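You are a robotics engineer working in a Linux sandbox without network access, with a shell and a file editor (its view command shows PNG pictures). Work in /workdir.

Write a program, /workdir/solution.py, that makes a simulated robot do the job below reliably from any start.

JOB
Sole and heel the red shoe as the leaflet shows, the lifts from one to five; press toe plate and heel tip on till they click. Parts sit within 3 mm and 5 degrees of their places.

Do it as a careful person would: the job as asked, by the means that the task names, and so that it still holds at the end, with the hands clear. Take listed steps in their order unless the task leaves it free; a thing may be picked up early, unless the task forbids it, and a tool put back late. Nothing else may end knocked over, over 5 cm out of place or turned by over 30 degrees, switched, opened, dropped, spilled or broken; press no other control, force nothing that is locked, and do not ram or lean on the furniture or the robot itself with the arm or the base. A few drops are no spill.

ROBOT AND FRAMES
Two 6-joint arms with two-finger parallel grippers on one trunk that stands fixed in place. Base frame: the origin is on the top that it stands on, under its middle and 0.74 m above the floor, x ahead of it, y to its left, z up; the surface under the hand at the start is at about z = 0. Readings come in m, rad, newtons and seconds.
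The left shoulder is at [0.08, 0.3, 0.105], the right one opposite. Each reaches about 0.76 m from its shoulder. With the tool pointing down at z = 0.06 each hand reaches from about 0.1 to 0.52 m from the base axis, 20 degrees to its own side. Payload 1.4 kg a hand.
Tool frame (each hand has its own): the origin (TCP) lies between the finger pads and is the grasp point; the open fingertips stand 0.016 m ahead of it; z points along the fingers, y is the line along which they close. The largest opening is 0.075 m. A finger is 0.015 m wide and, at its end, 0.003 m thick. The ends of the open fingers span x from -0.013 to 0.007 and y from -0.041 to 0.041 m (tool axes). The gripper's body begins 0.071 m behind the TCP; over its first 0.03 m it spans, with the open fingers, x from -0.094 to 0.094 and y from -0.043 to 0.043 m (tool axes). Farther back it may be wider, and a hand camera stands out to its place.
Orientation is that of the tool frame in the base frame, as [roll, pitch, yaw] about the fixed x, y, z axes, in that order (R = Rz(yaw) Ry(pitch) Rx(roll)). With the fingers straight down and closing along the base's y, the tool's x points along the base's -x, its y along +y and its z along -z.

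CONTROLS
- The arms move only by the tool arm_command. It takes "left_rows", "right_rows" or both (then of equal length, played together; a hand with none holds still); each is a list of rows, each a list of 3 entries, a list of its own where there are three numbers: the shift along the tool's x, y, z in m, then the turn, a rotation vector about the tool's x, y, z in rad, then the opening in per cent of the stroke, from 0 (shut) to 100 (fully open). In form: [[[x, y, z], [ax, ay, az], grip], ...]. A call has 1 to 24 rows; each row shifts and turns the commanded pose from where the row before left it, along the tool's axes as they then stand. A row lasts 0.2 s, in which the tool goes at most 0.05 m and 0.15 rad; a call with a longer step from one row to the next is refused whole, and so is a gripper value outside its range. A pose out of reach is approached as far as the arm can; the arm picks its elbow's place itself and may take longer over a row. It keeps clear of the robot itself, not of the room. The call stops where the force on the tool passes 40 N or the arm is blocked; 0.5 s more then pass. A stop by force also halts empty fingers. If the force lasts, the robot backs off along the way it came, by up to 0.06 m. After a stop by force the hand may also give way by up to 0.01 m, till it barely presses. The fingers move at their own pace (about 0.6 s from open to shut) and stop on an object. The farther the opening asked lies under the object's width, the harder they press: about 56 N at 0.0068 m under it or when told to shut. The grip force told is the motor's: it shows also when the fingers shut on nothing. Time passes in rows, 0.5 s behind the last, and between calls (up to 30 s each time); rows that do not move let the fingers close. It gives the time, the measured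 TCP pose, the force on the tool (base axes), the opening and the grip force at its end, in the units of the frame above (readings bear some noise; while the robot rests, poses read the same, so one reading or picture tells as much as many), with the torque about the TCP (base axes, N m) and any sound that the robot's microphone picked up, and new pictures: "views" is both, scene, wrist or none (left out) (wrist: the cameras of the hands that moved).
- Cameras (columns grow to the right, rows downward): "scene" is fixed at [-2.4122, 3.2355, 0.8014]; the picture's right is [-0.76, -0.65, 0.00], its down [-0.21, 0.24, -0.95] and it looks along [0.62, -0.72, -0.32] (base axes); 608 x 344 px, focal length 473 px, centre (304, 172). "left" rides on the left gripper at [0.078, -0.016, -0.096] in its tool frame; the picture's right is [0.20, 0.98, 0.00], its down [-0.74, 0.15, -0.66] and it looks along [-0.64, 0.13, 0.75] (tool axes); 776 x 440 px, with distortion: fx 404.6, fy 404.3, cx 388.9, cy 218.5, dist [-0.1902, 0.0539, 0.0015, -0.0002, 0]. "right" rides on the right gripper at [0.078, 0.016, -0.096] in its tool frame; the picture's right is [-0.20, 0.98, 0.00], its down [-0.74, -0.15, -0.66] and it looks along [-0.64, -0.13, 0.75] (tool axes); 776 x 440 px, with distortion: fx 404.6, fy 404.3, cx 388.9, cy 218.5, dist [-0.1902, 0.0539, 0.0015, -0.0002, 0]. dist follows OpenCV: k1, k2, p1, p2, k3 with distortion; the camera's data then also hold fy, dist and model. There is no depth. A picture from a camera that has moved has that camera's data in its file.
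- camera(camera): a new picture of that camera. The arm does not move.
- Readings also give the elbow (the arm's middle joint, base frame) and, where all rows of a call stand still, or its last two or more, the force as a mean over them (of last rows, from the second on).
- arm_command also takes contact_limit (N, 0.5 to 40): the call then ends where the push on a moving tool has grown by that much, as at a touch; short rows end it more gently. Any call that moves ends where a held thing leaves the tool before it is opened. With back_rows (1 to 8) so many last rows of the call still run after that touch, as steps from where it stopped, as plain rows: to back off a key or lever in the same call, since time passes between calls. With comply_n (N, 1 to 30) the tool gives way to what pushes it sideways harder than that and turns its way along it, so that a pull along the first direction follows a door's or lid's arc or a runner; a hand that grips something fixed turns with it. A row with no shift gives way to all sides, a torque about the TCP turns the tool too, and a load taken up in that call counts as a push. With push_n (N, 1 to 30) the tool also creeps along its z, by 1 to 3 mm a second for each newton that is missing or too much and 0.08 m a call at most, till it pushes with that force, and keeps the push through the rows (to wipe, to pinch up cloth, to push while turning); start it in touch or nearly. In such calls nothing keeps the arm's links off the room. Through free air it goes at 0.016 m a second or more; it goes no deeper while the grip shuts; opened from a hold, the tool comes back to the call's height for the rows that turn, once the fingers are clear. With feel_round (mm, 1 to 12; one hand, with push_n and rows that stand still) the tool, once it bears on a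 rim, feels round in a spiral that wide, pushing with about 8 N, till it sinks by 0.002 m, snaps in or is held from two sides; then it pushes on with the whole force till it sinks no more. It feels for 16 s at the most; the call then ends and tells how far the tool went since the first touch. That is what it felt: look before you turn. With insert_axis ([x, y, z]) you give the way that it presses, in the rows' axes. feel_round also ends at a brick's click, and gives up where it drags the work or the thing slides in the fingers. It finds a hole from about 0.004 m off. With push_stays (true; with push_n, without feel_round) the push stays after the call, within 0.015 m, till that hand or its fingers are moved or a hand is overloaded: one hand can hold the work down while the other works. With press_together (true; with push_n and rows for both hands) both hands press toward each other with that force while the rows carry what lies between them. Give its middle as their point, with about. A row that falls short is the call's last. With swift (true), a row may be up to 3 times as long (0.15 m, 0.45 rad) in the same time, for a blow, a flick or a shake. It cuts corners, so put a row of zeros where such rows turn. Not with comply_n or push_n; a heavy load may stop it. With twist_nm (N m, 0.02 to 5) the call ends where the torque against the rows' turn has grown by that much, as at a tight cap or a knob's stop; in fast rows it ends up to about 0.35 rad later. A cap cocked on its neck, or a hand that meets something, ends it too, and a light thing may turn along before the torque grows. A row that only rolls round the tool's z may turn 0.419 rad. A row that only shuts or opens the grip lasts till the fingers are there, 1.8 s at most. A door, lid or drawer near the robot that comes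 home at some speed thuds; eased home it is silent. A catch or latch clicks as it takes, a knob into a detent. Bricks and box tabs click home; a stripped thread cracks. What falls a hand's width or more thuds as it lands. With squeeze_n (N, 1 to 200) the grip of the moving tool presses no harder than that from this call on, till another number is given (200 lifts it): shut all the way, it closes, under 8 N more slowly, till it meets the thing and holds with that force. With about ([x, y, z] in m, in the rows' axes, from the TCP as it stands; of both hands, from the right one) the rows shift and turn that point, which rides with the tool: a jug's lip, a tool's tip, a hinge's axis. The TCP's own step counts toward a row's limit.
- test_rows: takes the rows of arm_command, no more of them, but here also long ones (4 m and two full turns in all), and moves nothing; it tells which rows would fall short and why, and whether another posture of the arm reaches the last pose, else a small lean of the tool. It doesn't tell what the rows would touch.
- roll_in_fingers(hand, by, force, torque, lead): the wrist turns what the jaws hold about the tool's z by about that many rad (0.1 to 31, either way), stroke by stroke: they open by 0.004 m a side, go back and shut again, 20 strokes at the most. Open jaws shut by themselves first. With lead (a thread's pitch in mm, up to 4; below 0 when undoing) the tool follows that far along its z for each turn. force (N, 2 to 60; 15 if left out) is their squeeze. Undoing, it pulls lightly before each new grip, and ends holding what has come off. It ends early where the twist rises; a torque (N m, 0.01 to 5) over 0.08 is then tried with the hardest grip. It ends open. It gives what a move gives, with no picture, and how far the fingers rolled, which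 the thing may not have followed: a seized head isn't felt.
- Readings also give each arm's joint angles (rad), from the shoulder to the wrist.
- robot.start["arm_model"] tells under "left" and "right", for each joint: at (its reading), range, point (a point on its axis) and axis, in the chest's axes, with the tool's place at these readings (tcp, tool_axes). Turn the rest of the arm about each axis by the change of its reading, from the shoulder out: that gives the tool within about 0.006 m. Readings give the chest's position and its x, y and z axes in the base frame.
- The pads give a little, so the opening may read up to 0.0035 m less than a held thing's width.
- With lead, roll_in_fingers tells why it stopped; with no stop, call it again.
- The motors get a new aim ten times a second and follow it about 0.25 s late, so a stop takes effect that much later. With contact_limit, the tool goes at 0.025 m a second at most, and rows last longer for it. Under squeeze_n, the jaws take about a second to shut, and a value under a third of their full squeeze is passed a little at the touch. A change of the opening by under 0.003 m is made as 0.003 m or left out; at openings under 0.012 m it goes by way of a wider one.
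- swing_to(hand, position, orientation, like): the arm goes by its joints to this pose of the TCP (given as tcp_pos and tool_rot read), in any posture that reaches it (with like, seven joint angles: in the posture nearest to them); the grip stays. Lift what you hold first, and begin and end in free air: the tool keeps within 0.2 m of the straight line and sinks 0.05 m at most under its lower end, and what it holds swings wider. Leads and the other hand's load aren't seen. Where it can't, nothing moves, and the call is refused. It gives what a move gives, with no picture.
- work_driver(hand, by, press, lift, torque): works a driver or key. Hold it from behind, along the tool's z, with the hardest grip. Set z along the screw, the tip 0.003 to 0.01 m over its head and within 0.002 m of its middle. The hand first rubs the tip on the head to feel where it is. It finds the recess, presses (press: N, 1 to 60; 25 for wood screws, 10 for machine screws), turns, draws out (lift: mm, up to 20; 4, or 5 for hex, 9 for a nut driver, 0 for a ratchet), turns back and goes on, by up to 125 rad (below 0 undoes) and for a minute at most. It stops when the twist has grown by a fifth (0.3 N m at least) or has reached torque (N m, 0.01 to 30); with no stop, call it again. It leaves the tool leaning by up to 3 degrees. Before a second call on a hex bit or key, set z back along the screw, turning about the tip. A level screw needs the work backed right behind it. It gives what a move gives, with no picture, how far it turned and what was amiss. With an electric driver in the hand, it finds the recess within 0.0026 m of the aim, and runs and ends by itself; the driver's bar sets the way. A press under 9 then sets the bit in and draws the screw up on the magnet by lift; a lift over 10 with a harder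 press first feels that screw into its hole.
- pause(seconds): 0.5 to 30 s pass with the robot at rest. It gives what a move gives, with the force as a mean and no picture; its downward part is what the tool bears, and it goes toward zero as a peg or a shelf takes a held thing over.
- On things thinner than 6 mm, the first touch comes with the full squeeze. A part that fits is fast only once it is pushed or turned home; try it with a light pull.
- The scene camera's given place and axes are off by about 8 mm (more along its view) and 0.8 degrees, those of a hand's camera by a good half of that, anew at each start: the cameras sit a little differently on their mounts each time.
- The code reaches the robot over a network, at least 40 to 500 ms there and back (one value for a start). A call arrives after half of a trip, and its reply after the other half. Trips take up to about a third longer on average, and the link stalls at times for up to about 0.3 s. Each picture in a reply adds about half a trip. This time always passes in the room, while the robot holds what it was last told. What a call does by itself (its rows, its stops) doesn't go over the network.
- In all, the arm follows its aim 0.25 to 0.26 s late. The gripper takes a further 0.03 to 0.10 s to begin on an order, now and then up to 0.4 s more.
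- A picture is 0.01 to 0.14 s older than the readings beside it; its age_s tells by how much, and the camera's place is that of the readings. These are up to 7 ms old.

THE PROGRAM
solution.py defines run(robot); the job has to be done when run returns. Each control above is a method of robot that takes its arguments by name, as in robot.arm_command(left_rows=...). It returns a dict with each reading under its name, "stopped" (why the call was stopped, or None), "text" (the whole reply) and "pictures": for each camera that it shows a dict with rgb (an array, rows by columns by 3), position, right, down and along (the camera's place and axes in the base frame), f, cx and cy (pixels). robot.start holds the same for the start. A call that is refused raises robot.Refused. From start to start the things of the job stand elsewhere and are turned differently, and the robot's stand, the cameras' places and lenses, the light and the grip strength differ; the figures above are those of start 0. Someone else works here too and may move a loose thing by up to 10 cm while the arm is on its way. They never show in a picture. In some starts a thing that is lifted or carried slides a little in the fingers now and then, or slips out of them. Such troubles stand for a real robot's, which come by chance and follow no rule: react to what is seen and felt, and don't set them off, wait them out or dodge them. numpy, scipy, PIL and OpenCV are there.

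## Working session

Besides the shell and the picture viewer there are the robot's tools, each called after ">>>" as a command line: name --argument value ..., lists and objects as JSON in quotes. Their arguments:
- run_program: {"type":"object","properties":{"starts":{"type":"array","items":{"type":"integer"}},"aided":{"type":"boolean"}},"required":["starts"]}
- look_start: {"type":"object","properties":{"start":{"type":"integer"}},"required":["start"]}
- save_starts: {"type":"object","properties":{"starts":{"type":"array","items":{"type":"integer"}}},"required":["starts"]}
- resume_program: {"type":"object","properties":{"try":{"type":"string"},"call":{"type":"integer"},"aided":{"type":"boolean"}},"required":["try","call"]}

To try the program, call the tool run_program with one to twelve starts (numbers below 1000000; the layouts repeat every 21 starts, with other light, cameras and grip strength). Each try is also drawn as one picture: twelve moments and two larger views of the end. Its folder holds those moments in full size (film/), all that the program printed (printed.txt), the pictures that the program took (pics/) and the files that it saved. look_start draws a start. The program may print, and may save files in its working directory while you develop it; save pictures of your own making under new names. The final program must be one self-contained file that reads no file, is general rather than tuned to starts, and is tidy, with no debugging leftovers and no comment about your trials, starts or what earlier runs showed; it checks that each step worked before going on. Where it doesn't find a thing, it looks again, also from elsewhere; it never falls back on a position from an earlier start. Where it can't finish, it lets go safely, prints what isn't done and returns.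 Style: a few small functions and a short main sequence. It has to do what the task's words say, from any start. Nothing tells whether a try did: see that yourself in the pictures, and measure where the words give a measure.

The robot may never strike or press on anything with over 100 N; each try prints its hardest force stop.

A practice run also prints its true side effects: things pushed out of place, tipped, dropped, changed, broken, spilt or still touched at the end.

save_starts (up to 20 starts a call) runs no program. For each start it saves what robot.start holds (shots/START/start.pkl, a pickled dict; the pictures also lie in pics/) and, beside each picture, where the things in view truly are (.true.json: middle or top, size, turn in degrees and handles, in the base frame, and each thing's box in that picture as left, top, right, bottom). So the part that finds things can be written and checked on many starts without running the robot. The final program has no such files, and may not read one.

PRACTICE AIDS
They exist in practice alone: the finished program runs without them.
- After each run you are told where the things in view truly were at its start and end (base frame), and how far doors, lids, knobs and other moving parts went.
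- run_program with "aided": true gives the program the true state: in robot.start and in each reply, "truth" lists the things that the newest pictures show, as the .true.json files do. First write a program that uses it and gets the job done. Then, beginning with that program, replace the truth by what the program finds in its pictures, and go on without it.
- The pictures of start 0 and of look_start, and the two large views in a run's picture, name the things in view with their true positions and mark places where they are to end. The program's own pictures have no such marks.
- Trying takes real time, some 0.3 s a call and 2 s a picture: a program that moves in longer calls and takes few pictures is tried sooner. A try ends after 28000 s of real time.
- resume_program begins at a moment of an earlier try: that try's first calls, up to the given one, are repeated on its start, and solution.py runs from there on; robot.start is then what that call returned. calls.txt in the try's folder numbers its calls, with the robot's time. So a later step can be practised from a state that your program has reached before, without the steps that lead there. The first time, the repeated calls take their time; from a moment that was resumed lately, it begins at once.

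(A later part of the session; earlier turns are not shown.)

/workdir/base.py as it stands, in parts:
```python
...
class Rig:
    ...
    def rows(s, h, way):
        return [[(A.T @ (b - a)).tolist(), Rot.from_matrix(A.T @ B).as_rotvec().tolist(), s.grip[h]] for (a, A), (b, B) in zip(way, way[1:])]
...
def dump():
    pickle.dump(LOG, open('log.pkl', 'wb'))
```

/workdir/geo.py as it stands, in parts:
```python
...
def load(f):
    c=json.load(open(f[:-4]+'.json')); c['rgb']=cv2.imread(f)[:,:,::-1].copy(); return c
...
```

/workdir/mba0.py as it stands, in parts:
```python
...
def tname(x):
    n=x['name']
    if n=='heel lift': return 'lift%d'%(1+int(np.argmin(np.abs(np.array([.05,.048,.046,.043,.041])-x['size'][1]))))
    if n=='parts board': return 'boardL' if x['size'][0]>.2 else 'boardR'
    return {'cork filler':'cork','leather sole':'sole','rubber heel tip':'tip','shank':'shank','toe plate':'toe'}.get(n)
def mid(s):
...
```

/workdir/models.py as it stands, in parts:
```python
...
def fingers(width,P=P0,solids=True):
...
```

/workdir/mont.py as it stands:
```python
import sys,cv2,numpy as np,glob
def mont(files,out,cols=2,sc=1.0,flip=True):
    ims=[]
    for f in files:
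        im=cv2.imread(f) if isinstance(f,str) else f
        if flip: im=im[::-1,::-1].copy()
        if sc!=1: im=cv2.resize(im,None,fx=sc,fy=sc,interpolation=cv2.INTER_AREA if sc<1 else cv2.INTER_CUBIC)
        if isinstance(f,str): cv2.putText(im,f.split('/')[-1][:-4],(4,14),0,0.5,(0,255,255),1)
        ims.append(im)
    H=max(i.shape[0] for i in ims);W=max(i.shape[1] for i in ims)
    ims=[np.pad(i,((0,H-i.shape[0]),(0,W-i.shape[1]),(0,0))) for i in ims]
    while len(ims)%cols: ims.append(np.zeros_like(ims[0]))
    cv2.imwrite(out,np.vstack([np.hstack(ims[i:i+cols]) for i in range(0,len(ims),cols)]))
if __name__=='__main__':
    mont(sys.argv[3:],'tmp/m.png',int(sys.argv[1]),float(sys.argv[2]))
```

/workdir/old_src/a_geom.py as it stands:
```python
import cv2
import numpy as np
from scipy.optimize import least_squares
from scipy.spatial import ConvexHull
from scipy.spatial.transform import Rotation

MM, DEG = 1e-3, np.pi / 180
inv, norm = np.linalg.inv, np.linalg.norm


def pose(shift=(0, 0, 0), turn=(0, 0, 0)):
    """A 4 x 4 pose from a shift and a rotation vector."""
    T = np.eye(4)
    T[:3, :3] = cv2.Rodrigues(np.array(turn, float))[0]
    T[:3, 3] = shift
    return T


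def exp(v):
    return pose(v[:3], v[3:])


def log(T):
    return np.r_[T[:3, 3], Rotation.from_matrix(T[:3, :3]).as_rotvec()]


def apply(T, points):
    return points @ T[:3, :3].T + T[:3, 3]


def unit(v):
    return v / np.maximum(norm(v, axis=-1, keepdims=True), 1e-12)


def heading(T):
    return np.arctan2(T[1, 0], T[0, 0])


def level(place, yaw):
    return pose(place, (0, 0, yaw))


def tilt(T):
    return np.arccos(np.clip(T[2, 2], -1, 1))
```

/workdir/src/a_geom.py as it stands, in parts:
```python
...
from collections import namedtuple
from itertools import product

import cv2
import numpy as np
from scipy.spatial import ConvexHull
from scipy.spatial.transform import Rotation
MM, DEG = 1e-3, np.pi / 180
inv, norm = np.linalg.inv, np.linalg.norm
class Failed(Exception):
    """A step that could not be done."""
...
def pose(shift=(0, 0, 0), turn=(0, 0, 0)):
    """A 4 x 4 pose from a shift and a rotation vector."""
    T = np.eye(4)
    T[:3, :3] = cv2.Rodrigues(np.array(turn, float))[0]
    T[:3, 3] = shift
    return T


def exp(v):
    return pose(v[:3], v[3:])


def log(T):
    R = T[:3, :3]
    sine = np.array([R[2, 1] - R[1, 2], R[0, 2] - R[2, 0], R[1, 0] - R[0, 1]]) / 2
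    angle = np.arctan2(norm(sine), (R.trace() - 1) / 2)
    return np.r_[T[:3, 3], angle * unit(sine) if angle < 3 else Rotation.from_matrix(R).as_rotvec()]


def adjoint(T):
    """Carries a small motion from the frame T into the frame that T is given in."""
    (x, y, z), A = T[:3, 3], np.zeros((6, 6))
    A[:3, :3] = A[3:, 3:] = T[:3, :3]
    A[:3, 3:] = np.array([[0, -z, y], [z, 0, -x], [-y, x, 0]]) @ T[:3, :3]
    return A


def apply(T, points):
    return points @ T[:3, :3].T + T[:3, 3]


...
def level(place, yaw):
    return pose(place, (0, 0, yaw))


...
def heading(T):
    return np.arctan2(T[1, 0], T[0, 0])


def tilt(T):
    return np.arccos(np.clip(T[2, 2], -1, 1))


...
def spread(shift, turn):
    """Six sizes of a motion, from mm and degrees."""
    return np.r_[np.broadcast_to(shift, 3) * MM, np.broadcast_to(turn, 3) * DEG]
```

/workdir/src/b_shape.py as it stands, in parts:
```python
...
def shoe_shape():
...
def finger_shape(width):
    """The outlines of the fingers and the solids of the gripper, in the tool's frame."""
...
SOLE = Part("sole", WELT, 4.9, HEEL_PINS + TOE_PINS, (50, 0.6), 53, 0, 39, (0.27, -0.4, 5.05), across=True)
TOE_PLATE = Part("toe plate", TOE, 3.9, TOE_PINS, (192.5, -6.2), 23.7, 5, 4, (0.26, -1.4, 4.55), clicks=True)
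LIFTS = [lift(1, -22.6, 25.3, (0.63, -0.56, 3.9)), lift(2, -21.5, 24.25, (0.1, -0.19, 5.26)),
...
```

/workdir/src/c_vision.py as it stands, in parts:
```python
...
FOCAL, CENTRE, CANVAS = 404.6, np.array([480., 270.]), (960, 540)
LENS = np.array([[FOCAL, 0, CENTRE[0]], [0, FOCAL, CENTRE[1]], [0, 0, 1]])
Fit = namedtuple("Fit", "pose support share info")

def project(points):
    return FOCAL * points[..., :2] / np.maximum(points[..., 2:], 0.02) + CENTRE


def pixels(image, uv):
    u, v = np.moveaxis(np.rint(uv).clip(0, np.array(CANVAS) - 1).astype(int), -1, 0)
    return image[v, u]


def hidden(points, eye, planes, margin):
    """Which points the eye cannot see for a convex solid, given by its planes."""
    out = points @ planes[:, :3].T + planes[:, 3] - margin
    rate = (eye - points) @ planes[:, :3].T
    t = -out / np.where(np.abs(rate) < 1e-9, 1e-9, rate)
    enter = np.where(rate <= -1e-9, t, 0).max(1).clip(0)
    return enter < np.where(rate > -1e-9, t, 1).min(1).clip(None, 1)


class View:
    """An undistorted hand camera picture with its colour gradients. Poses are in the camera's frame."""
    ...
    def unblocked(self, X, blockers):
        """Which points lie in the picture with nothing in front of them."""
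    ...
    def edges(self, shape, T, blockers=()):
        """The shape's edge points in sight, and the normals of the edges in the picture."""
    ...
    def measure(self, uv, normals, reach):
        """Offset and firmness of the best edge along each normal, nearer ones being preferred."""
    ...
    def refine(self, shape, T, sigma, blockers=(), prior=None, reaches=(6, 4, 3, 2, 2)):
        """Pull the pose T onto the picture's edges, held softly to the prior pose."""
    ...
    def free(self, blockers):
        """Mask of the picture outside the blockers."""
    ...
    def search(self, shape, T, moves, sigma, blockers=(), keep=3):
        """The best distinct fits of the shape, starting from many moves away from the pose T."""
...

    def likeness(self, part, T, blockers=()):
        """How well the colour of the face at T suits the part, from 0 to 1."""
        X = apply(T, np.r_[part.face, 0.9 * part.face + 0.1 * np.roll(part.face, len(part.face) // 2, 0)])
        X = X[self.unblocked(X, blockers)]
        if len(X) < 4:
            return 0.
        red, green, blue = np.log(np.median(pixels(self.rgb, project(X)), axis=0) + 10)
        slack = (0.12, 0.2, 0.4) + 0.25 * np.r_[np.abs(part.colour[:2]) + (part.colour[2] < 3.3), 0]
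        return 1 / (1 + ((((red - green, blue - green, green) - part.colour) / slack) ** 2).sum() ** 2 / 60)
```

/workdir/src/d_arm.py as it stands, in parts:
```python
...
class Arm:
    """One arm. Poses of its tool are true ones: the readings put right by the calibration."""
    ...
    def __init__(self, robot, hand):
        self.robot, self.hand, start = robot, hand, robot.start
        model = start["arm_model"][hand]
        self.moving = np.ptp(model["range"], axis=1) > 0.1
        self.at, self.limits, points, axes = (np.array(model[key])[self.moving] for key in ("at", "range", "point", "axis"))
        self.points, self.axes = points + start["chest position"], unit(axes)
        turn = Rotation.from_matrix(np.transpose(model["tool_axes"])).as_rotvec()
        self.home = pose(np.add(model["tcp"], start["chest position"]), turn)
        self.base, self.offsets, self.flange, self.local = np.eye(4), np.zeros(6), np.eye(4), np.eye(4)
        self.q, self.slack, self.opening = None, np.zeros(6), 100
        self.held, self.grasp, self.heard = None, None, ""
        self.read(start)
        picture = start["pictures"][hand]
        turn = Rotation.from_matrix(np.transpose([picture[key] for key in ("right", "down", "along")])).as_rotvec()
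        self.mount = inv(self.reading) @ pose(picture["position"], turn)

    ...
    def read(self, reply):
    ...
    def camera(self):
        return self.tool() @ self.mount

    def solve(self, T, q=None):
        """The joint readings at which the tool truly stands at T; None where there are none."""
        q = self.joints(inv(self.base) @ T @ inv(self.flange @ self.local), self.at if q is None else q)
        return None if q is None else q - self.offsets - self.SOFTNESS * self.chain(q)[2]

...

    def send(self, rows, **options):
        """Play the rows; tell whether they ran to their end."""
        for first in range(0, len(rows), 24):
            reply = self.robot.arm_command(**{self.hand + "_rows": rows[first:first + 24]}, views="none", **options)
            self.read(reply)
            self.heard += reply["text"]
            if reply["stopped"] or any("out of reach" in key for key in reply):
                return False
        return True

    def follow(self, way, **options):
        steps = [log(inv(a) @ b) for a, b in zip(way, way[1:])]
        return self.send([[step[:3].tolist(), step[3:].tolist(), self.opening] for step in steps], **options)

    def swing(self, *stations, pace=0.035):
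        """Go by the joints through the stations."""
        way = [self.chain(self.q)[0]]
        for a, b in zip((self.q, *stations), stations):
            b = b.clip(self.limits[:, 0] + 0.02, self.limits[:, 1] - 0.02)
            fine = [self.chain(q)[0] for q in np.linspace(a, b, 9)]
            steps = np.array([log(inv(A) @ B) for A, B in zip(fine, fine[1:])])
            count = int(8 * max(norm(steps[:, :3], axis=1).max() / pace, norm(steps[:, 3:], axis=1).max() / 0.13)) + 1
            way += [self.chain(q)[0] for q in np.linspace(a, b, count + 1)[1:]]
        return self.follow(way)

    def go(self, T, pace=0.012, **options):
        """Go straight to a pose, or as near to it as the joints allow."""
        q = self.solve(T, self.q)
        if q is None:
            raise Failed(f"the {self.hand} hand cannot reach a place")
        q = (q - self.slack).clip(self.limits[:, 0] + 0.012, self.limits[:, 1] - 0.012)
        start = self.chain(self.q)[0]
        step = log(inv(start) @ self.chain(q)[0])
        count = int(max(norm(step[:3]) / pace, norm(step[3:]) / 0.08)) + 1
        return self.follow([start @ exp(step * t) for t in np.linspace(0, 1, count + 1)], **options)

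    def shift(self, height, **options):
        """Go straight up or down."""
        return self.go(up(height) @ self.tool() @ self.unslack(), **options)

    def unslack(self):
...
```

```bash
cd /workdir && python - <<'EOF'
s=open('src/d_arm.py').read()
a=s.index('    def send(self')
s=s[:a]+'''    def send(self, rows, **options):
        """Play the rows; tell whether they ran to their end."""
        for first in range(0, len(rows), 24):
            reply = self.robot.arm_command(**{self.hand + "_rows": rows[first:first + 24]}, views="none", **options)
            self.read(reply)
            self.heard += reply["text"]
            if reply["stopped"] or any("out of reach" in key for key in reply):
                self.aim = self.reading
                return False
        return True

    def follow(self, way, **options):
        """Go along poses as they read."""
        self.aim, steps = way[-1], [log(inv(a) @ b) for a, b in zip(way, way[1:])]
        return self.send([[step[:3].tolist(), step[3:].tolist(), self.opening] for step in steps], **options)

    def swing(self, *stations, pace=0.03):
        """Go by the joints through the stations."""
        way = [self.chain(self.q)[0]]
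        for a, b in zip((self.q, *stations), stations):
            b = b.clip(self.limits[:, 0] + 0.02, self.limits[:, 1] - 0.02)
            fine = [self.chain(q)[0] for q in np.linspace(a, b, 9)]
            steps = np.array([log(inv(A) @ B) for A, B in zip(fine, fine[1:])])
            count = int(8 * max(norm(steps[:, :3], axis=1).max() / pace, norm(steps[:, 3:], axis=1).max() / 0.13)) + 1
            way += [self.chain(q)[0] for q in np.linspace(a, b, count + 1)[1:]]
        return self.follow(way)

    def line(self, start, end, pace, **options):
        step = log(inv(start) @ end)
        count = int(max(norm(step[:3]) / pace, norm(step[3:]) / 0.08)) + 1
        return self.follow([start @ exp(step * t) for t in np.linspace(0, 1, count + 1)], **options)

    def go(self, T, gain=0.7, pace=0.01, **options):
        """Go straight to a pose, making up the given share of what the last move fell short by."""
        q = self.solve(T, self.q)
        if q is None:
            raise Failed(f"the {self.hand} hand cannot reach a place")
        q = q - (self.slack + self.q - q).clip(-self.PLAY, self.PLAY)
        q = q.clip(self.limits[:, 0] + 0.012, self.limits[:, 1] - 0.012)
        return self.line(self.aim @ exp(gain * log(inv(self.aim) @ self.reading)), self.chain(q)[0], pace, **options)

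    def shift(self, by, pace=0.01, **options):
        """Shift the commanded pose, which may lie beyond a touch."""
        turn = self.aim[:3, :3] @ self.tool()[:3, :3].T
        return self.line(self.aim, pose(turn @ by) @ self.aim, pace, **options)

    def tucked(self, q):
        """The posture drawn in and raised, in which the arm swings over everything."""
        return np.r_[q[0], -0.32, 1.714, 1.429, np.pi / 2, q[5]]

    def travel(self, T):
        """Go to a pose through free air."""
        q = self.solve(T)
        if q is None:
            raise Failed(f"the {self.hand} hand cannot reach a place")
        near = norm(log(inv(self.tool()) @ T) / spread(70, 40)) < 1
        for _ in range(3):
            if self.swing(q) if near else self.swing(self.tucked(self.q), self.tucked(q), q):
                return
        raise Failed(f"the {self.hand} arm is blocked")

    def park(self):
        self.swing(self.tucked(self.q), self.tucked(self.at))

    def open(self, width, **options):
        """Set the opening of the fingers."""
        self.opening = float(np.clip(100 * width / 0.075, 0, 100))
        self.send([[[0, 0, 0], [0, 0, 0], self.opening]] * 2, **options)

    def picture(self):
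        reply = self.robot.camera(camera=self.hand)
        self.read(reply)
        return View(reply["pictures"][self.hand])
'''
s=s.replace('''        self.read(start)
''','''        self.read(start)
        self.aim = self.reading
''')
open('src/d_arm.py','w').write(s)
EOF
cat > src/e_world.py <<'EOF'
# ---------------------------------------------------------------- the world

class Mark:
    """A thing at rest, with what is known of its pose before any picture."""

    def __init__(self, shape, T, sigma):
        self.shape, self.pose, self.prior, self.sigma, self.columns = shape, T, T, sigma, None


class World:
    """Where the things lie and how the arms err, as all pictures so far are best explained."""

    ARM_SIGMA = np.r_[spread((15, 8, 8), 1), np.array([1, 1, 1, 4, 4, 4]) * DEG, spread(1, 0.25)]
    LOCAL_SIGMA, FIT_SIGMA = spread(0.3, 0.1), spread(0.15, 0.3)

    def __init__(self, robot):
        self.left, self.right = self.arms = Arm(robot, "left"), Arm(robot, "right")
        self.left.columns, self.right.columns = np.arange(36).reshape(2, 18)
        self.marks, self.shots, self.places, self.shoe = [], [], {}, None
        self.covariance = np.diag(np.tile(self.ARM_SIGMA, 2) ** 2)

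    def add(self, shape, T, sigma):
        mark = Mark(shape, T, sigma)
        mark.columns = len(self.covariance) + np.arange(6)
        self.marks.append(mark)
        self.covariance = block_diag(self.covariance, np.diag(sigma ** 2))
        return mark

    def effects(self, arm, bent):
        """The tool's pose at these joint angles, and how each error of the arm moves it."""
        chain, twists, _ = arm.chain(bent + arm.offsets)
        back = adjoint(inv(chain @ arm.flange))
        return arm.base @ chain @ arm.flange, np.c_[back, back @ twists, np.eye(6)]

    def adjust(self):
        """One Gauss-Newton step on the arms' errors and the marks' poses. Each picture has a small error of its own."""
        hold = 1 / np.concatenate([self.ARM_SIGMA] * 2 + [mark.sigma for mark in self.marks]) ** 2
        state = np.concatenate([np.r_[log(arm.base), arm.offsets, log(arm.flange)] for arm in self.arms]
                               + [log(inv(mark.prior) @ mark.pose) for mark in self.marks])
        H, g, systems = np.diag(hold), -hold * state, []
        for shot in self.shots:
            tool, effects = self.effects(shot.arm, shot.bent)
            columns = np.concatenate([shot.arm.columns] + [mark.columns for mark in shot.fits])
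            misses = [log(inv(tool @ shot.arm.mount @ fit.pose) @ mark.pose) for mark, fit in shot.fits.items()]
            B = np.vstack([-adjoint(inv(mark.pose) @ tool) for mark in shot.fits])
            W, J = shot.info * shot.trust[:, None], np.c_[B @ effects, np.eye(len(B))]
            gain = np.linalg.solve(np.diag(shot.calm / self.LOCAL_SIGMA ** 2) + B.T @ W @ B, B.T @ W)
            pull = J.T @ (W - W @ B @ gain)
            H[np.ix_(columns, columns)] += pull @ J
            g[columns] -= pull @ np.concatenate(misses)
            systems.append((shot, columns, np.concatenate(misses), J, B, gain))
        self.covariance = inv(H)
        step = self.covariance @ g
        for arm in self.arms:
            base, offsets, flange = step[arm.columns].reshape(3, 6)
            arm.base, arm.offsets, arm.flange = arm.base @ exp(base), arm.offsets + offsets, arm.flange @ exp(flange)
        for mark in self.marks:
            mark.pose = mark.pose @ exp(step[mark.columns])
        for shot, columns, miss, J, B, gain in systems:
            miss = miss + J @ step[columns]
            local = -gain @ miss
            miss = miss + B @ local
            shot.trust = np.repeat(1 / (1 + (miss * (shot.info @ miss)).reshape(-1, 6).sum(1) / 12), 6)
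            shot.calm, shot.arm.local = min(1, 10 / (4 + norm(local / self.LOCAL_SIGMA) ** 2)), exp(local)
        return np.abs(step).max()

    def note(self, arm, fits):
        """Take in the fits of one picture."""
        floor = np.diag(self.FIT_SIGMA ** 2)
        info = block_diag(*[fit.info @ inv(np.eye(6) + floor @ fit.info) for fit in fits.values()])
        self.shots.append(SimpleNamespace(arm=arm, bent=arm.bent, fits=fits, info=info, trust=np.ones(len(info)), calm=1))
        for turn in range(8):
            if self.adjust() < 0.002 and turn:
                break

    def doubt(self, arm, mark):
        """The covariance of the mark's pose as the arm's camera will see it."""
        tool, effects = self.effects(arm, arm.bent)
        B, columns = -adjoint(inv(mark.pose) @ tool), np.r_[arm.columns, mark.columns]
        J = np.c_[B @ effects, np.eye(6)]
        return J @ self.covariance[np.ix_(columns, columns)] @ J.T + B * (2 * self.LOCAL_SIGMA) ** 2 @ B.T

    def sight(self, view, arm, mark):
        """The fit of a mark where it is expected; None where it does not show there."""
        T = inv(arm.camera()) @ mark.pose
        blockers = [] if mark is self.shoe else [(self.shoe.shape, inv(arm.camera()) @ self.shoe.pose)]
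        if norm(T[:3, 3]) > 0.45 or len(view.edges(mark.shape, T, blockers)[0]) < 25:
            return None
        fit = view.track(mark.shape, T, 2 * self.doubt(arm, mark), blockers)
        return fit if fit.support > 0.45 and fit.share > 0.2 else None

    def snap(self, arm):
        """A picture in which the fingers and what they hold are known to hide things."""
        view = arm.picture()
        view.blockers = [(finger_shape(arm.width), inv(arm.mount))]
        if arm.held:
            view.blockers.append((arm.held.shape, inv(arm.mount) @ arm.grasp))
        return view

    def look(self, arm):
        """Take a picture and learn from all known things in it. Gives the view and their fits."""
        view = self.snap(arm)
        fits = {mark: fit for mark in [self.shoe, *self.places.values()] if (fit := self.sight(view, arm, mark))}
        if fits:
            self.note(arm, fits)
        return view, fits
EOF
python - <<'EOF'
s=open('/workdir/src/a_geom.py').read()
s=s.replace("from itertools import product\n","from itertools import product\nfrom types import SimpleNamespace\n").replace("from scipy.spatial import ConvexHull","from scipy.linalg import block_diag\nfrom scipy.spatial import ConvexHull")
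open('/workdir/src/a_geom.py','w').write(s)
EOF
cat lib.py; python - <<'EOF'
import pickle
L=pickle.load(open('/workdir/runs/005_start3/log.pkl','rb'))
print([(t,list(r['pictures'])) for t,r in L])
print(L[2][1]['text']); print(L[2][1].keys()); print({k:v for k,v in L[2][1]['pictures']['left'].items() if k!='rgb'})
print(L[2][1]['truth'][:2])
EOF
```

```text
import collections
Fit=collections.namedtuple('Fit','pose support share info')
for f in ('a_geom','b_shape','c_vision'): exec(open(f'/workdir/old_src/{f}.py').read())
import pickle
np.set_printoptions(precision=3,suppress=True,linewidth=200)
def draw(view,items,sc=1,box=None):
    im=view.rgb.astype(np.uint8)[:,:,::-1].copy()
    if box is None: box=(0,0,*CANVAS)
    x0,y0,x1,y1=box;im=cv2.resize(im[y0:y1,x0:x1],None,fx=sc,fy=sc,interpolation=cv2.INTER_CUBIC)
    for it in items:
        _,p,n=view.edges(*it)
        if not len(p): continue
        uv=project(apply(it[1],p));d,f=view.measure(uv,n,2)
        for u,dd,ff in zip(uv,d,f):
            cv2.circle(im,tuple(np.rint(((u-[x0,y0]+.5)*sc-.5)*16).astype(int)),int(10*max(1,sc/2)),(0,255,0) if ff*np.exp(-(dd/1.2)**2)>.3 else (255,0,255),-1,cv2.LINE_AA,4)
    return im
[('start', ['scene', 'right', 'left']), ('L', []), ('L', ['left']), ('L', ['left']), ('L', ['left']), ('L', ['left']), ('L', ['left']), ('L', ['left']), ('L', ['left']), ('L', ['left']), ('L', ['left']), ('L', ['left']), ('L', ['left']), ('L', ['left']), ('L', ['left']), ('L', ['left']), ('L', ['left']), ('L', ['left']), ('L', ['left']), ('L', ['left']), ('L', ['left']), ('L', ['left']), ('L', ['left']), ('L', ['left']), ('L', ['left']), ('L', ['left']), ('L', ['left']), ('L', ['left']), ('L', ['left']), ('L', ['left']), ('L', ['left']), ('L', []), ('R', ['right']), ('R', ['right']), ('R', ['right']),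 ('R', ['right']), ('R', ['right']), ('R', ['right']), ('R', ['right']), ('R', ['right']), ('R', ['right']), ('R', ['right']), ('R', ['right']), ('R', ['right']), ('R', ['right']), ('R', ['right']), ('R', ['right'])]
time: 3.8
left_tcp_pos: [0.2435, 0.1984, 0.2108]
left_tool_rot: [-3.033, 0.201, -3.138]
left_ft_force: [1.8, -0.9, 1.6]
left_wrist_torque: [0.02, -0.03, -0.01]
left_grip_width: 0.075
left_finger_force: 0.0
left_joint angles: [0.408, -0.232, 0.0, 1.672, 1.475, 1.552, 0.403]
left_elbow: [0.022, 0.3162, 0.3619]
right_tcp_pos: [0.3985, -0.2971, 0.1308]
right_tool_rot: [3.136, 0.003, 3.131]
right_ft_force: [0.0, 0.3, -0.1]
right_wrist_torque: [-0.03, 0.02, 0.0]
right_grip_width: 0.075
right_finger_force: 0.2
right_joint angles: [0.003, 0.433, 0.0, 1.272, 1.433, 1.566, 0.014]
right_elbow: [0.191, -0.2989, 0.3449]
left joints allow a turn about the tool's z of: [2.793, -1.745]
chest position: [-0.0001, -0.0002, 0.1049]
chest axes: [[1.0, 0.0, 0.0], [0.0, 1.0, 0.0], [0.0, 0.0, 1.0]]
dict_keys(['stopped', 'text', 'time', 'left_tcp_pos', 'left_tool_rot', 'left_ft_force', 'left_wrist_torque', 'left_grip_width', 'left_finger_force', 'left_joint angles', 'left_elbow', 'right_tcp_pos', 'right_tool_rot', 'right_ft_force', 'right_wrist_torque', 'right_grip_width', 'right_finger_force', 'right_joint angles', 'right_elbow', "left joints allow a turn about the tool's z of", 'chest position', 'chest axes', 'truth', 'pictures'])
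{'position': array([0.1475, 0.1916, 0.29  ]), 'right': array([-0.1794,  0.9731, -0.1443]), 'down': array([0.5951, 0.2241, 0.7717]), 'along': array([ 0.7834,  0.0526, -0.6193]), 'f': 404.6, 'cx': 388.9, 'cy': 218.5, 'fy': 404.3, 'dist': array([-0.1902,  0.0539,  0.0015, -0.0002,  0.    ]), 'model': 'radial', 'age_s': 0.027}
[{'name': 'shank', 'centre': [0.293, 0.459, 0.039], 'size': [0.107, 0.016, 0.038], 'yaw': -111.0, 'tilt': 0, 'foot_top_z': [0.02, 0.058]}, {'name': 'cork filler', 'centre': [0.256, 0.359, 0.022], 'size': [0.05, 0.054, 0.004], 'yaw': -111.0, 'tilt': 0, 'foot_top_z': [0.02, 0.024]}]
```

```bash
cd /workdir && python - <<'EOF'
s=open('src/c_vision.py').read()
a=s.index('    def likeness(self')
s=s[:a]+'''    def track(self, shape, T, doubt, blockers=()):
        """The fit of a shape that is expected at T with the covariance doubt."""
        moves = np.random.default_rng(0).normal(size=(20000, 6)) @ np.linalg.cholesky(doubt).T
        points = self.edges(shape, T, blockers)[0][::5]
        moved = points + moves[:40, None, :3] + np.cross(moves[:40, None, 3:], points)
        off = norm(project(apply(T, moved)) - project(apply(T, points)), axis=2).mean() if len(points) else 0
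        if off < 4:
            return self.refine(shape, T, LOOSE, blockers)
        return self.search(shape, T, moves[:int(4 * off ** 2.5)], LOOSE, blockers)[0]

    def likeness(self, part, T, blockers=()):
        """How well the colour of the face at T suits the part, from 0 to 1."""
        X = apply(T, np.r_[part.face, 0.9 * part.face + 0.1 * np.roll(part.face, len(part.face) // 2, 0)])
        X = X[self.unblocked(X, blockers)]
        return suits(part, np.median(pixels(self.rgb, project(X)), axis=0)) if len(X) > 3 else 0.
'''
s=s.replace('''def hidden(points''','''def suits(part, rgb):
    """How well colours suit a part, from 0 to 1."""
    red, green, blue = np.moveaxis(np.log(rgb + 10), -1, 0)
    slack = (0.12, 0.2, 0.4) + 0.25 * np.r_[np.abs(part.colour[:2]) + (part.colour[2] < 3.3), 0]
    return 1 / (1 + norm((np.stack([red - green, blue - green, green], -1) - part.colour) / slack, axis=-1) ** 4 / 60)


def meet(eye, uv, height):
    """Where the rays of a camera through these pixels meet a level plane."""
    rays = np.c_[(uv - CENTRE) / FOCAL, np.ones(len(uv))] @ eye[:3, :3].T
    return eye[:3, 3] + rays * (height - eye[2, 3]) / np.minimum(rays[:, 2:], -0.01)


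def hidden(points''')
s=s.replace('''Fit = namedtuple''','''LOOSE = spread(3, 3)
Fit = namedtuple''')
open('src/c_vision.py','w').write(s)
EOF
cat >> src/e_world.py <<'EOF'

    def fit_fingers(self, arm):
        """Find how the camera sits on the hand, from its open fingers."""
        view, shape = arm.picture(), finger_shape(arm.width)
        moves = np.random.default_rng(0).normal(size=(6000, 6)) * spread((6, 4, 6), 0)
        fit = view.search(shape, inv(arm.mount), moves, spread(6, 0.3))[0]
        return fit

    def spot_shoe(self, arm):
        """Seek the shoe at the largest red patch in a picture; tell whether it is there."""
        view, eye = self.snap(arm), arm.camera()
        red, green, blue = cv2.GaussianBlur(view.rgb, (0, 0), 2).transpose(2, 0, 1) + 10
        _, labels, sizes, _ = cv2.connectedComponentsWithStats(((red > 2.3 * np.maximum(green, blue))
                                                                & view.free(())).astype(np.uint8))
        if sizes[1:, 4].max(initial=0) < 2500:
            return False
        patch = meet(eye, np.argwhere(labels == 1 + sizes[1:, 4].argmax())[::10, ::-1], SHOE_HEIGHT - 0.005)
        middle, shape, fits = patch.mean(0), shoe_shape(), []
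        way = np.linalg.svd(patch - middle, full_matrices=False)[2][0]
        moves = np.random.default_rng(0).normal(size=(30000, 6)) * spread((18, 18, 10), (3, 3, 7))
        moves = moves @ adjoint(pose((0.09, 0, 0.02))).T
        for yaw in np.arctan2(way[1], way[0]) + np.array([0, np.pi]):
            T = level((*middle[:2], SHOE_HEIGHT), yaw) @ pose((-0.08, 0, 0))
            fits += view.search(shape, inv(eye) @ T, moves, LOOSE)
        fit = max(fits, key=lambda fit: fit.support * min(fit.share, 0.6))
        if fit.support < 0.55 or fit.share < 0.5:
            return False
        T = eye @ fit.pose
        self.shoe = self.add(shape, level((*T[:2, 3], SHOE_HEIGHT), heading(T)), spread((50, 50, 2), (0.1, 0.1, 20)))
        self.note(arm, {self.shoe: fit})
        return True

    def spot(self, view, arm, part):
        """Seek a part anywhere in the picture, lying level on its block, a board or the table."""
        eye, fits = arm.camera(), []
        blockers = [(self.shoe.shape, inv(eye) @ self.shoe.pose)]
        small = cv2.resize(view.rgb, None, fx=1 / 3, fy=1 / 3, interpolation=cv2.INTER_AREA)
        likely = cv2.dilate(cv2.erode((suits(part, small) > 0.3).astype(np.uint8), np.ones((2, 2))), np.ones((5, 5)))
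        uv = 6 * np.argwhere(likely[::2, ::2] & view.free(blockers)[::6, ::6])[:, ::-1]
        yaws = np.arange(0, 2 * np.pi, max(5 * MM / norm(part.shape.points, axis=1).max(), 3 * DEG))
        places = meet(eye, uv, BLOCK_HEIGHT / 2 + part.foot + part.thick)
        places = places[norm(places - eye[:3, 3], axis=1) < 0.4]
        if len(places):
            moves = np.zeros((len(places), len(yaws), 6))
            moves[..., :2], moves[..., 5] = places[:, None, :2], yaws
            moves = moves.reshape(-1, 6)
            moves[:, 2] = part.foot + np.random.default_rng(0).choice([0, BOARD_HEIGHT, BLOCK_HEIGHT, BLOCK_HEIGHT], len(moves))
            rays = np.repeat(places - eye[:3, 3], len(yaws), 0)
            moves[:, :2] = eye[:2, 3] + rays[:, :2] * (moves[:, 2:3] + part.thick - eye[2, 3]) / rays[:, 2:]
            fits = view.search(part.shape, inv(eye), moves, LOOSE, blockers, keep=4)
        return [(fit, view.likeness(part, fit.pose, blockers)) for fit in fits]
EOF
cat > new.py <<'EOF'
import glob,pickle,time,json,sys
for f in sorted(glob.glob('/workdir/src/[a-y]_*.py')): exec(compile(open(f).read(),f,'exec'))
from mont import mont
np.set_printoptions(precision=3,suppress=True,linewidth=200)
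def draw(view,items,sc=1,box=None):
    im=view.rgb.astype(np.uint8)[:,:,::-1].copy()
    if box is None: box=(0,0,*CANVAS)
    x0,y0,x1,y1=box;im=cv2.resize(im[y0:y1,x0:x1],None,fx=sc,fy=sc,interpolation=cv2.INTER_CUBIC)
    for it in items:
        p,n=view.edges(*it)
        if not len(p): continue
        uv=project(apply(it[1],p));d,f=view.measure(uv,n,2)
        for u,dd,ff in zip(uv,d,f):
            cv2.circle(im,tuple(np.rint(((u-[x0,y0]+.5)*sc-.5)*16).astype(int)),int(10*max(1,sc/2)),(0,255,0) if ff*np.exp(-(dd/1.2)**2)>.3 else (255,0,255),-1,cv2.LINE_AA,4)
    return im
class Fake:
    def __init__(s,start): s.start=start;s.next=start
    def camera(s,camera): return s.next
def tpart(x):
    n=x['name']
    if n=='heel lift': return LIFTS[int(np.argmin(np.abs(np.array([.05,.048,.046,.043,.041])-x['size'][1])))]
    return {'cork filler':CORK,'leather sole':SOLE,'rubber heel tip':HEEL_TIP,'shank':SHANK,'toe plate':TOE_PLATE}.get(n)
def tpose(x):
    p=tpart(x);m=(p.shape.points.min(0)+p.shape.points.max(0))/2
    return level([*x['centre'][:2],x['foot_top_z'][0]+p.foot],x['yaw']*DEG)@pose([-m[0],-m[1],0])
def md(v): return np.r_[v[:3]/MM,v[3:]/DEG].round(2)
EOF
cat > t_fing.py <<'EOF'
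from new import *
for i in range(20):
    st=pickle.load(open(f'shots/{i}/start.pkl','rb'));w=World(Fake(st));o=[]
    for a in w.arms:
        t=time.time();f=w.fit_fingers(a);o+=[round(f.support,2),round(f.share,2),md(log(inv(f.pose)@inv(a.mount))),round(time.time()-t,2)]
    print(i,*o)
EOF
python t_fing.py
```

```text
0 0.93 1.0 [ 1.84  1.75  2.45 -0.04  0.38  0.09] 0.32 0.92 1.0 [ 7.02  2.38 -3.79 -0.27 -0.15 -0.17] 0.22
1 0.96 1.0 [ 1.01  0.04  8.08  0.25  0.11 -0.1 ] 0.27 0.92 1.0 [-9.62 -0.68  9.81  0.11 -0.19 -0.14] 0.23
2 0.95 1.0 [ 3.98  0.31 -8.38 -0.38  0.03  0.15] 0.22 0.94 1.0 [-5.54 -1.34  2.86  0.57 -0.13 -0.12] 0.21
3 0.95 1.0 [ 5.12 -3.82 -4.96  0.05 -0.18 -0.08] 0.23 0.96 1.0 [ 8.52  1.07 -6.67 -0.24  0.26 -0.08] 0.22
4 0.98 1.0 [ 1.44  5.36  1.9   0.2   0.12 -0.12] 0.23 0.94 1.0 [-0.57 -3.13  3.79 -0.04  0.29  0.12] 0.28
5 0.91 1.0 [ 6.92 -0.83 -1.42 -0.33 -0.21  0.1 ] 0.24 0.98 1.0 [-7.38 -0.37  8.15 -0.28  0.35  0.13] 0.28
6 0.94 1.0 [-0.55 -0.73  0.08 -0.06  0.39  0.32] 0.26 0.97 1.0 [ 1.89 -0.69  0.59 -0.16  0.4   0.15] 0.25
7 0.9 1.0 [-0.76  5.37  1.64 -0.21  0.05 -0.04] 0.22 0.95 1.0 [-2.02 -4.65 13.11  0.45  0.18 -0.12] 0.26
8 0.96 1.0 [-1.4   1.59 -4.14 -0.11  0.03  0.21] 0.23 0.97 1.0 [-0.58  1.7   2.09  0.04 -0.17 -0.14] 0.22
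9 0.88 1.0 [-0.29  6.3   0.69 -0.39  0.04 -0.14] 0.3 0.95 1.0 [-2.2   4.22  0.48 -0.27  0.11 -0.11] 0.21
10 0.93 1.0 [ 0.85  4.64  5.77  0.18  0.21 -0.1 ] 0.23 0.97 1.0 [ 4.33  3.2  -1.47 -0.13  0.04 -0.  ] 0.22
11 0.95 1.0 [-0.6   0.57  3.73  0.04 -0.03  0.13] 0.23 0.98 1.0 [ 4.82 -1.86 -0.15  0.15  0.1  -0.12] 0.25
12 0.96 1.0 [ 4.33 -0.45  0.34 -0.27 -0.13  0.25] 0.23 0.96 1.0 [-2.75  0.46  3.81 -0.18  0.01  0.09] 0.22
13 0.96 1.0 [-5.27 -0.29  3.65 -0.08 -0.09 -0.06] 0.23 0.98 1.0 [-5.42 -0.93 10.16 -0.42  0.09  0.27] 0.27
14 0.9 1.0 [-5.63  1.32  0.38 -0.35  0.32  0.11] 0.22 0.94 1.0 [ 2.43  3.55 -0.28  0.07  0.19 -0.27] 0.23
15 0.91 1.0 [-3.65  2.    5.42  0.16 -0.25 -0.17] 0.23 0.97 1.0 [ 1.81  3.65  1.25  0.08 -0.37  0.12] 0.22
16 0.92 1.0 [ 3.49 -0.12 -2.7  -0.2   0.12  0.05] 0.26 0.97 1.0 [-2.22 -0.87  1.94  0.1   0.1  -0.4 ] 0.22
17 0.96 1.0 [-0.88  2.08 -1.3   0.2   0.1  -0.11] 0.22 0.96 1.0 [ 0.4  -1.97  3.09 -0.38 -0.37  0.64] 0.24
18 0.93 1.0 [ 0.05  1.33  1.47  0.21 -0.12 -0.17] 0.29 0.93 1.0 [ 0.61 -4.61 -5.69 -0.07 -0.14  0.16] 0.23
19 0.94 1.0 [-2.75 -2.63  7.76 -0.02 -0.35 -0.13] 0.21 0.96 1.0 [ 8.85  5.71 -7.11  0.05 -0.13 -0.22] 0.22
```

```bash
cd /workdir && cat > t_shoe.py <<'EOF'
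from new import *
import copy
for run in ['005_start3','005_start8','005_start12']:
    L=pickle.load(open(f'runs/{run}/log.pkl','rb'));R=Fake(L[0][1]);w=World(R)
    for a in w.arms: a.mount=inv(w.fit_fingers(a).pose)
    for i,(t,r) in enumerate(L[1:22]):
        if 'left' not in r['pictures']: continue
        R.next=r;v=World(R);v.left.mount=w.left.mount;t0=time.time();ok=v.spot_shoe(v.left)
        print(run,i+1,ok,round(time.time()-t0,2),*([md(log(v.shoe.pose)),[(round(f.support,2),round(f.share,2)) for f in v.shots[0].fits.values()]] if ok else []))
EOF
python t_shoe.py
```

```text
005_start3 2 True 0.57 [322.92 208.26 118.66   0.    -0.   -88.43] [(np.float64(0.7), np.float64(1.13))]
005_start3 3 True 0.56 [322.17 208.33 118.62   0.    -0.   -88.99] [(np.float64(0.74), np.float64(1.06))]
005_start3 4 True 0.59 [324.58 208.41 118.69  -0.    -0.   -89.73] [(np.float64(0.73), np.float64(1.19))]
005_start3 5 True 0.56 [326.15 207.62 118.67   0.    -0.   -89.11] [(np.float64(0.79), np.float64(1.21))]
005_start3 6 True 0.6 [329.23 207.95 118.66   0.    -0.   -88.96] [(np.float64(0.82), np.float64(1.22))]
005_start3 7 True 0.58 [328.61 209.45 118.68   0.    -0.   -88.88] [(np.float64(0.75), np.float64(0.85))]
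005_start3 8 False 0.06
005_start3 9 False 0.06
005_start3 10 False 0.06
005_start3 11 False 0.05
005_start3 12 False 0.06
005_start3 13 True 0.62 [328.72 208.66 118.68   0.    -0.   -88.84] [(np.float64(0.81), np.float64(1.22))]
005_start3 14 False 0.06
005_start3 15 False 0.06
005_start3 16 True 0.57 [321.39 207.17 118.61   0.    -0.   -88.76] [(np.float64(0.76), np.float64(1.23))]
005_start3 17 True 0.52 [313.79 195.95 118.53   0.    -0.   -82.58] [(np.float64(0.56), np.float64(0.7))]
005_start3 18 True 0.53 [319.86 214.4  118.65   0.    -0.   -88.18] [(np.float64(0.73), np.float64(0.62))]
005_start3 19 True 0.58 [322.97 211.97 118.68   0.    -0.   -88.07] [(np.float64(0.76), np.float64(0.83))]
005_start3 20 False 0.52
005_start3 21 False 0.52
005_start8 2 True 0.54 [328.39 204.08 118.59   0.    -0.   -87.37] [(np.float64(0.71), np.float64(1.06))]
005_start8 3 True 0.54 [328.1  202.64 118.59   0.    -0.   -87.82] [(np.float64(0.75), np.float64(0.99))]
005_start8 4 True 0.55 [327.34 202.87 118.6    0.    -0.   -88.07] [(np.float64(0.74), np.float64(1.22))]
005_start8 5 True 0.58 [331.45 203.87 118.63   0.    -0.   -87.98] [(np.float64(0.82), np.float64(1.18))]
005_start8 6 True 0.57 [335.8  202.83 118.63   0.    -0.   -87.89] [(np.float64(0.8), np.float64(1.22))]
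005_start8 7 True 0.58 [330.56 202.44 118.56   0.    -0.   -87.55] [(np.float64(0.75), np.float64(0.76))]
005_start8 8 False 0.06
005_start8 9 False 0.08
005_start8 10 False 0.07
005_start8 11 False 0.09
005_start8 12 False 0.09
005_start8 13 True 0.58 [334.34 204.41 118.64   0.    -0.   -87.93] [(np.float64(0.83), np.float64(1.19))]
005_start8 14 True 0.51 [335.11 201.66 118.61   0.    -0.   -87.46] [(np.float64(0.78), np.float64(0.79))]
005_start8 15 False 0.06
005_start8 16 True 0.53 [327.21 204.59 118.57   0.    -0.   -87.37] [(np.float64(0.79), np.float64(1.19))]
005_start8 17 True 0.51 [320.06 201.48 118.6    0.    -0.   -86.71] [(np.float64(0.64), np.float64(0.6))]
005_start8 18 True 0.54 [326.1  210.61 118.6    0.    -0.   -87.63] [(np.float64(0.74), np.float64(0.66))]
005_start8 19 True 0.55 [330.21 208.83 118.61   0.    -0.   -87.08] [(np.float64(0.76), np.float64(0.97))]
005_start8 20 False 0.51
005_start8 21 False 0.47
005_start12 2 True 0.56 [323.43 198.45 118.62   0.    -0.   -92.25] [(np.float64(0.68), np.float64(1.18))]
005_start12 3 True 0.59 [328.49 200.22 118.58   0.    -0.   -92.52] [(np.float64(0.74), np.float64(1.04))]
005_start12 4 True 0.57 [336.81 201.57 118.63  -0.    -0.   -93.46] [(np.float64(0.73), np.float64(1.19))]
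005_start12 5 True 0.59 [334.59 202.89 118.63   0.    -0.   -92.94] [(np.float64(0.78), np.float64(1.23))]
005_start12 6 True 0.65 [330.68 204.97 118.64   0.    -0.   -92.82] [(np.float64(0.81), np.float64(1.12))]
005_start12 7 True 0.58 [328.27 201.96 118.65   0.    -0.   -92.89] [(np.float64(0.74), np.float64(0.87))]
005_start12 8 False 0.07
005_start12 9 False 0.07
005_start12 10 False 0.07
005_start12 11 False 0.52
005_start12 12 False 0.07
005_start12 13 True 0.59 [332.44 202.76 118.65   0.    -0.   -92.81] [(np.float64(0.82), np.float64(1.18))]
005_start12 14 False 0.06
005_start12 15 False 0.56
005_start12 16 True 0.57 [324.71 196.13 118.56   0.    -0.   -92.61] [(np.float64(0.77), np.float64(1.25))]
005_start12 17 True 0.52 [320.36 192.73 118.5    0.    -0.   -89.16] [(np.float64(0.65), np.float64(0.79))]
005_start12 18 True 0.53 [322.93 200.04 118.81   0.    -0.   -89.73] [(np.float64(0.64), np.float64(0.64))]
005_start12 19 True 0.53 [324.53 197.22 119.03  -0.     0.   -90.03] [(np.float64(0.6), np.float64(0.74))]
005_start12 20 False 0.54
005_start12 21 False 0.47
```

```bash
cd /workdir && cat > t_world.py <<'EOF'
from new import *
SH=level([.3414,.2072,.1187],-90*DEG)
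rec=[]
for run in sys.argv[1:]:
    L=pickle.load(open(f'runs/{run}/log.pkl','rb'));R=Fake(L[0][1]);w=World(R)
    Tr={tpart(x):tpose(x) for t,r in L for x in r['truth'] if tpart(x)}
    for a in w.arms: a.mount=inv(w.fit_fingers(a).pose)
    for i,(t,r) in enumerate(L[1:],1):
        for a in w.arms: a.read(r)
        if not r['pictures']: continue
        a=w.left if 'left' in r['pictures'] else w.right
        R.next=r;t0=time.time()
        if not w.shoe: w.spot_shoe(a);continue
        v,fits=w.look(a);t1=time.time()
        print(run,i,a.hand,round(t1-t0,2),{('shoe' if m is w.shoe else [p.name for p in w.places if w.places[p] is m][0]):float(round(f.support,2)) for m,f in fits.items()},'local',md(log(a.local)))
        if i>4:
          for p in PARTS:
            if p not in Tr: continue
            t0=time.time();res=w.spot(v,a,p)
            if not res: continue
            f,c=max(res,key=lambda x:x[0].support*min(x[0].share,.8)*x[1]);U=a.camera()@f.pose
            e=md(log(inv(w.shoe.pose@inv(SH)@Tr[p])@U));good=norm(e[:2])<15 and abs(e[5])<10
            T=inv(a.camera())@w.shoe.pose@inv(SH)@Tr[p];vis=len(v.edges(p.shape,T,[(w.shoe.shape,inv(a.camera())@w.shoe.pose)])[0])/(~p.shape.walls.any(1)).sum()
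            rec.append((run,i,p.name,good,f.support,f.share,c,norm(f.pose[:3,3]),vis,norm(T[:3,3]),time.time()-t0,tilt(U)/DEG,U[2,3]-p.foot))
            if good and p not in w.places and f.support>.6:
                w.places[p]=w.add(p.shape,level(U[:3,3],heading(U)),spread((50,50,10),(.7,.7,30)));w.note(a,{w.places[p]:f})
    for p,m in w.places.items():
        if p in Tr: print(p.name,md(log(inv(w.shoe.pose@inv(SH)@Tr[p])@m.pose)))
    for a in w.arms: print(a.hand,md(log(a.base)),a.offsets/DEG,md(log(a.flange)))
pickle.dump(rec,open('tmp/rec_%s.pkl'%sys.argv[1],'wb'))
EOF
(python t_world.py 005_start3 > tmp/o1.txt 2>&1 &) ; OMP_NUM_THREADS=1 python t_world.py 005_start8 > tmp/o2.txt 2>&1; sleep 20; cat tmp/o1.txt; tail -14 tmp/o2.txt
```

```text
005_start8 22 left 0.2 {'cork filler': 0.97, 'sole': 0.85, 'shank': 0.93} local [-0.35  0.05  0.02  0.   -0.06 -0.02]
005_start8 23 left 0.22 {'sole': 0.86} local [-0.28 -0.34  0.08  0.05 -0.04  0.03]
005_start8 24 left 0.17 {'cork filler': 0.62, 'sole': 0.89, 'toe plate': 0.82, 'shank': 0.71} local [ 0.13 -0.05 -0.04 -0.01  0.03  0.1 ]
005_start8 25 left 0.18 {'cork filler': 0.77, 'sole': 0.84, 'toe plate': 0.83, 'shank': 0.89} local [ 0.07 -0.56 -0.05  0.08  0.02  0.05]
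005_start8 26 left 0.16 {'cork filler': 0.64, 'sole': 0.86, 'shank': 0.9} local [-0.27  0.26 -0.02 -0.04 -0.06 -0.02]
lift 5 [ 0.16 -1.21 -0.03 -0.43 -0.19 -0.41]
cork filler [-0.44  0.4   0.11 -0.53 -0.16  0.16]
sole [ 0.41  0.03 -0.54 -0.49  0.02  0.17]
lift 2 [-1.1  -0.73  0.94 -0.26 -0.17 -0.45]
lift 1 [-3.2  -2.43  2.91 -0.14  0.46 -0.93]
toe plate [-0.65 -0.2   0.31 -0.18  0.18 -0.11]
shank [-0.27  0.26  0.12  0.38 -0.16  0.3 ]
left [ 1.96  0.03 -0.4  -0.2  -0.58 -0.03] [-0.019  0.207  0.023  2.27  -1.759 -1.774] [-0.57 -0.03  0.35  0.14  0.12  0.01]
right [0. 0. 0. 0. 0. 0.] [0. 0. 0. 0. 0. 0.] [0. 0. 0. 0. 0. 0.]
```

```bash
cd /workdir && sleep 30; cat tmp/o1.txt | cut -c1-220; head -24 tmp/o2.txt | cut -c1-200
```

```text
005_start8 3 left 0.44 {'shoe': 0.75} local [-0.01 -0.01 -0.01  0.01 -0.01 -0.  ]
005_start8 4 left 0.12 {'shoe': 0.74} local [-0.13 -0.04 -0.02 -0.01 -0.04  0.03]
005_start8 5 left 0.1 {'shoe': 0.82} local [ 0.08 -0.01  0.   -0.02 -0.02 -0.02]
005_start8 6 left 0.5 {'shoe': 0.8} local [ 0.24  0.06 -0.09 -0.01 -0.   -0.01]
005_start8 7 left 0.2 {'shoe': 0.74} local [ 0.02 -0.11 -0.11  0.02 -0.01  0.01]
005_start8 8 left 0.11 {'shoe': 0.81} local [-0.01 -0.05 -0.06 -0.02 -0.   -0.01]
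005_start8 9 left 0.26 {'shoe': 0.73} local [ 0.21  0.18  0.11 -0.05  0.05 -0.01]
005_start8 10 left 0.2 {'shoe': 0.73} local [-0.22 -0.   -0.01  0.01 -0.02 -0.01]
005_start8 11 left 0.19 {'shoe': 0.74} local [ 0.01 -0.   -0.01 -0.01  0.01 -0.01]
005_start8 12 left 0.22 {'shoe': 0.8, 'lift 5': 0.89} local [ 0.08  0.17 -0.03 -0.05 -0.03 -0.01]
005_start8 13 left 0.14 {'shoe': 0.83, 'cork filler': 0.68} local [ 0.24 -0.34 -0.06  0.06  0.    0.05]
005_start8 14 left 0.12 {'shoe': 0.78, 'toe plate': 0.61} local [ 0.38 -0.24 -0.23  0.05  0.04  0.01]
005_start8 15 left 0.16 {'shoe': 0.7, 'cork filler': 0.68, 'sole': 0.86, 'toe plate': 0.75} local [-0.13 -0.   -0.12  0.   -0.02 -0.01]
005_start8 16 left 0.25 {'shoe': 0.79, 'lift 5': 0.92, 'cork filler': 0.67, 'toe plate': 0.79} local [-0.25  0.1  -0.03 -0.02 -0.01 -0.  ]
005_start8 17 left 0.44 {'shoe': 0.75, 'lift 5': 0.93, 'cork filler': 0.67, 'lift 2': 0.96, 'toe plate': 0.84} local [-0.    0.12  0.01 -0.06 -0.04 -0.05]
005_start8 18 left 0.21 {'shoe': 0.74, 'cork filler': 0.6, 'sole': 0.94, 'toe plate': 0.75} local [ 0.05 -0.23 -0.1   0.06  0.05 -0.02]
005_start8 19 left 0.2 {'shoe': 0.76, 'cork filler': 0.64, 'sole': 0.94, 'toe plate': 0.81} local [-0.22 -0.31 -0.11  0.04 -0.01  0.08]
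005_start8 20 left 0.36 {'cork filler': 0.92, 'sole': 0.89} local [ 0.16  0.02  0.13  0.    0.08 -0.05]
005_start8 21 left 0.18 {'cork filler': 0.74, 'sole': 0.92, 'toe plate': 0.77, 'shank': 0.71} local [-0.33 -0.2  -0.18  0.04 -0.06  0.09]
005_start8 22 left 0.2 {'cork filler': 0.97, 'sole': 0.85, 'shank': 0.93} local [-0.35  0.05  0.02  0.   -0.06 -0.02]
005_start8 23 left 0.22 {'sole': 0.86} local [-0.28 -0.34  0.08  0.05 -0.04  0.03]
005_start8 24 left 0.17 {'cork filler': 0.62, 'sole': 0.89, 'toe plate': 0.82, 'shank': 0.71} local [ 0.13 -0.05 -0.04 -0.01  0.03  0.1 ]
005_start8 25 left 0.18 {'cork filler': 0.77, 'sole': 0.84, 'toe plate': 0.83, 'shank': 0.89} local [ 0.07 -0.56 -0.05  0.08  0.02  0.05]
005_start8 26 left 0.16 {'cork filler': 0.64, 'sole': 0.86, 'shank': 0.9} local [-0.27  0.26 -0.02 -0.04 -0.06 -0.02]
```

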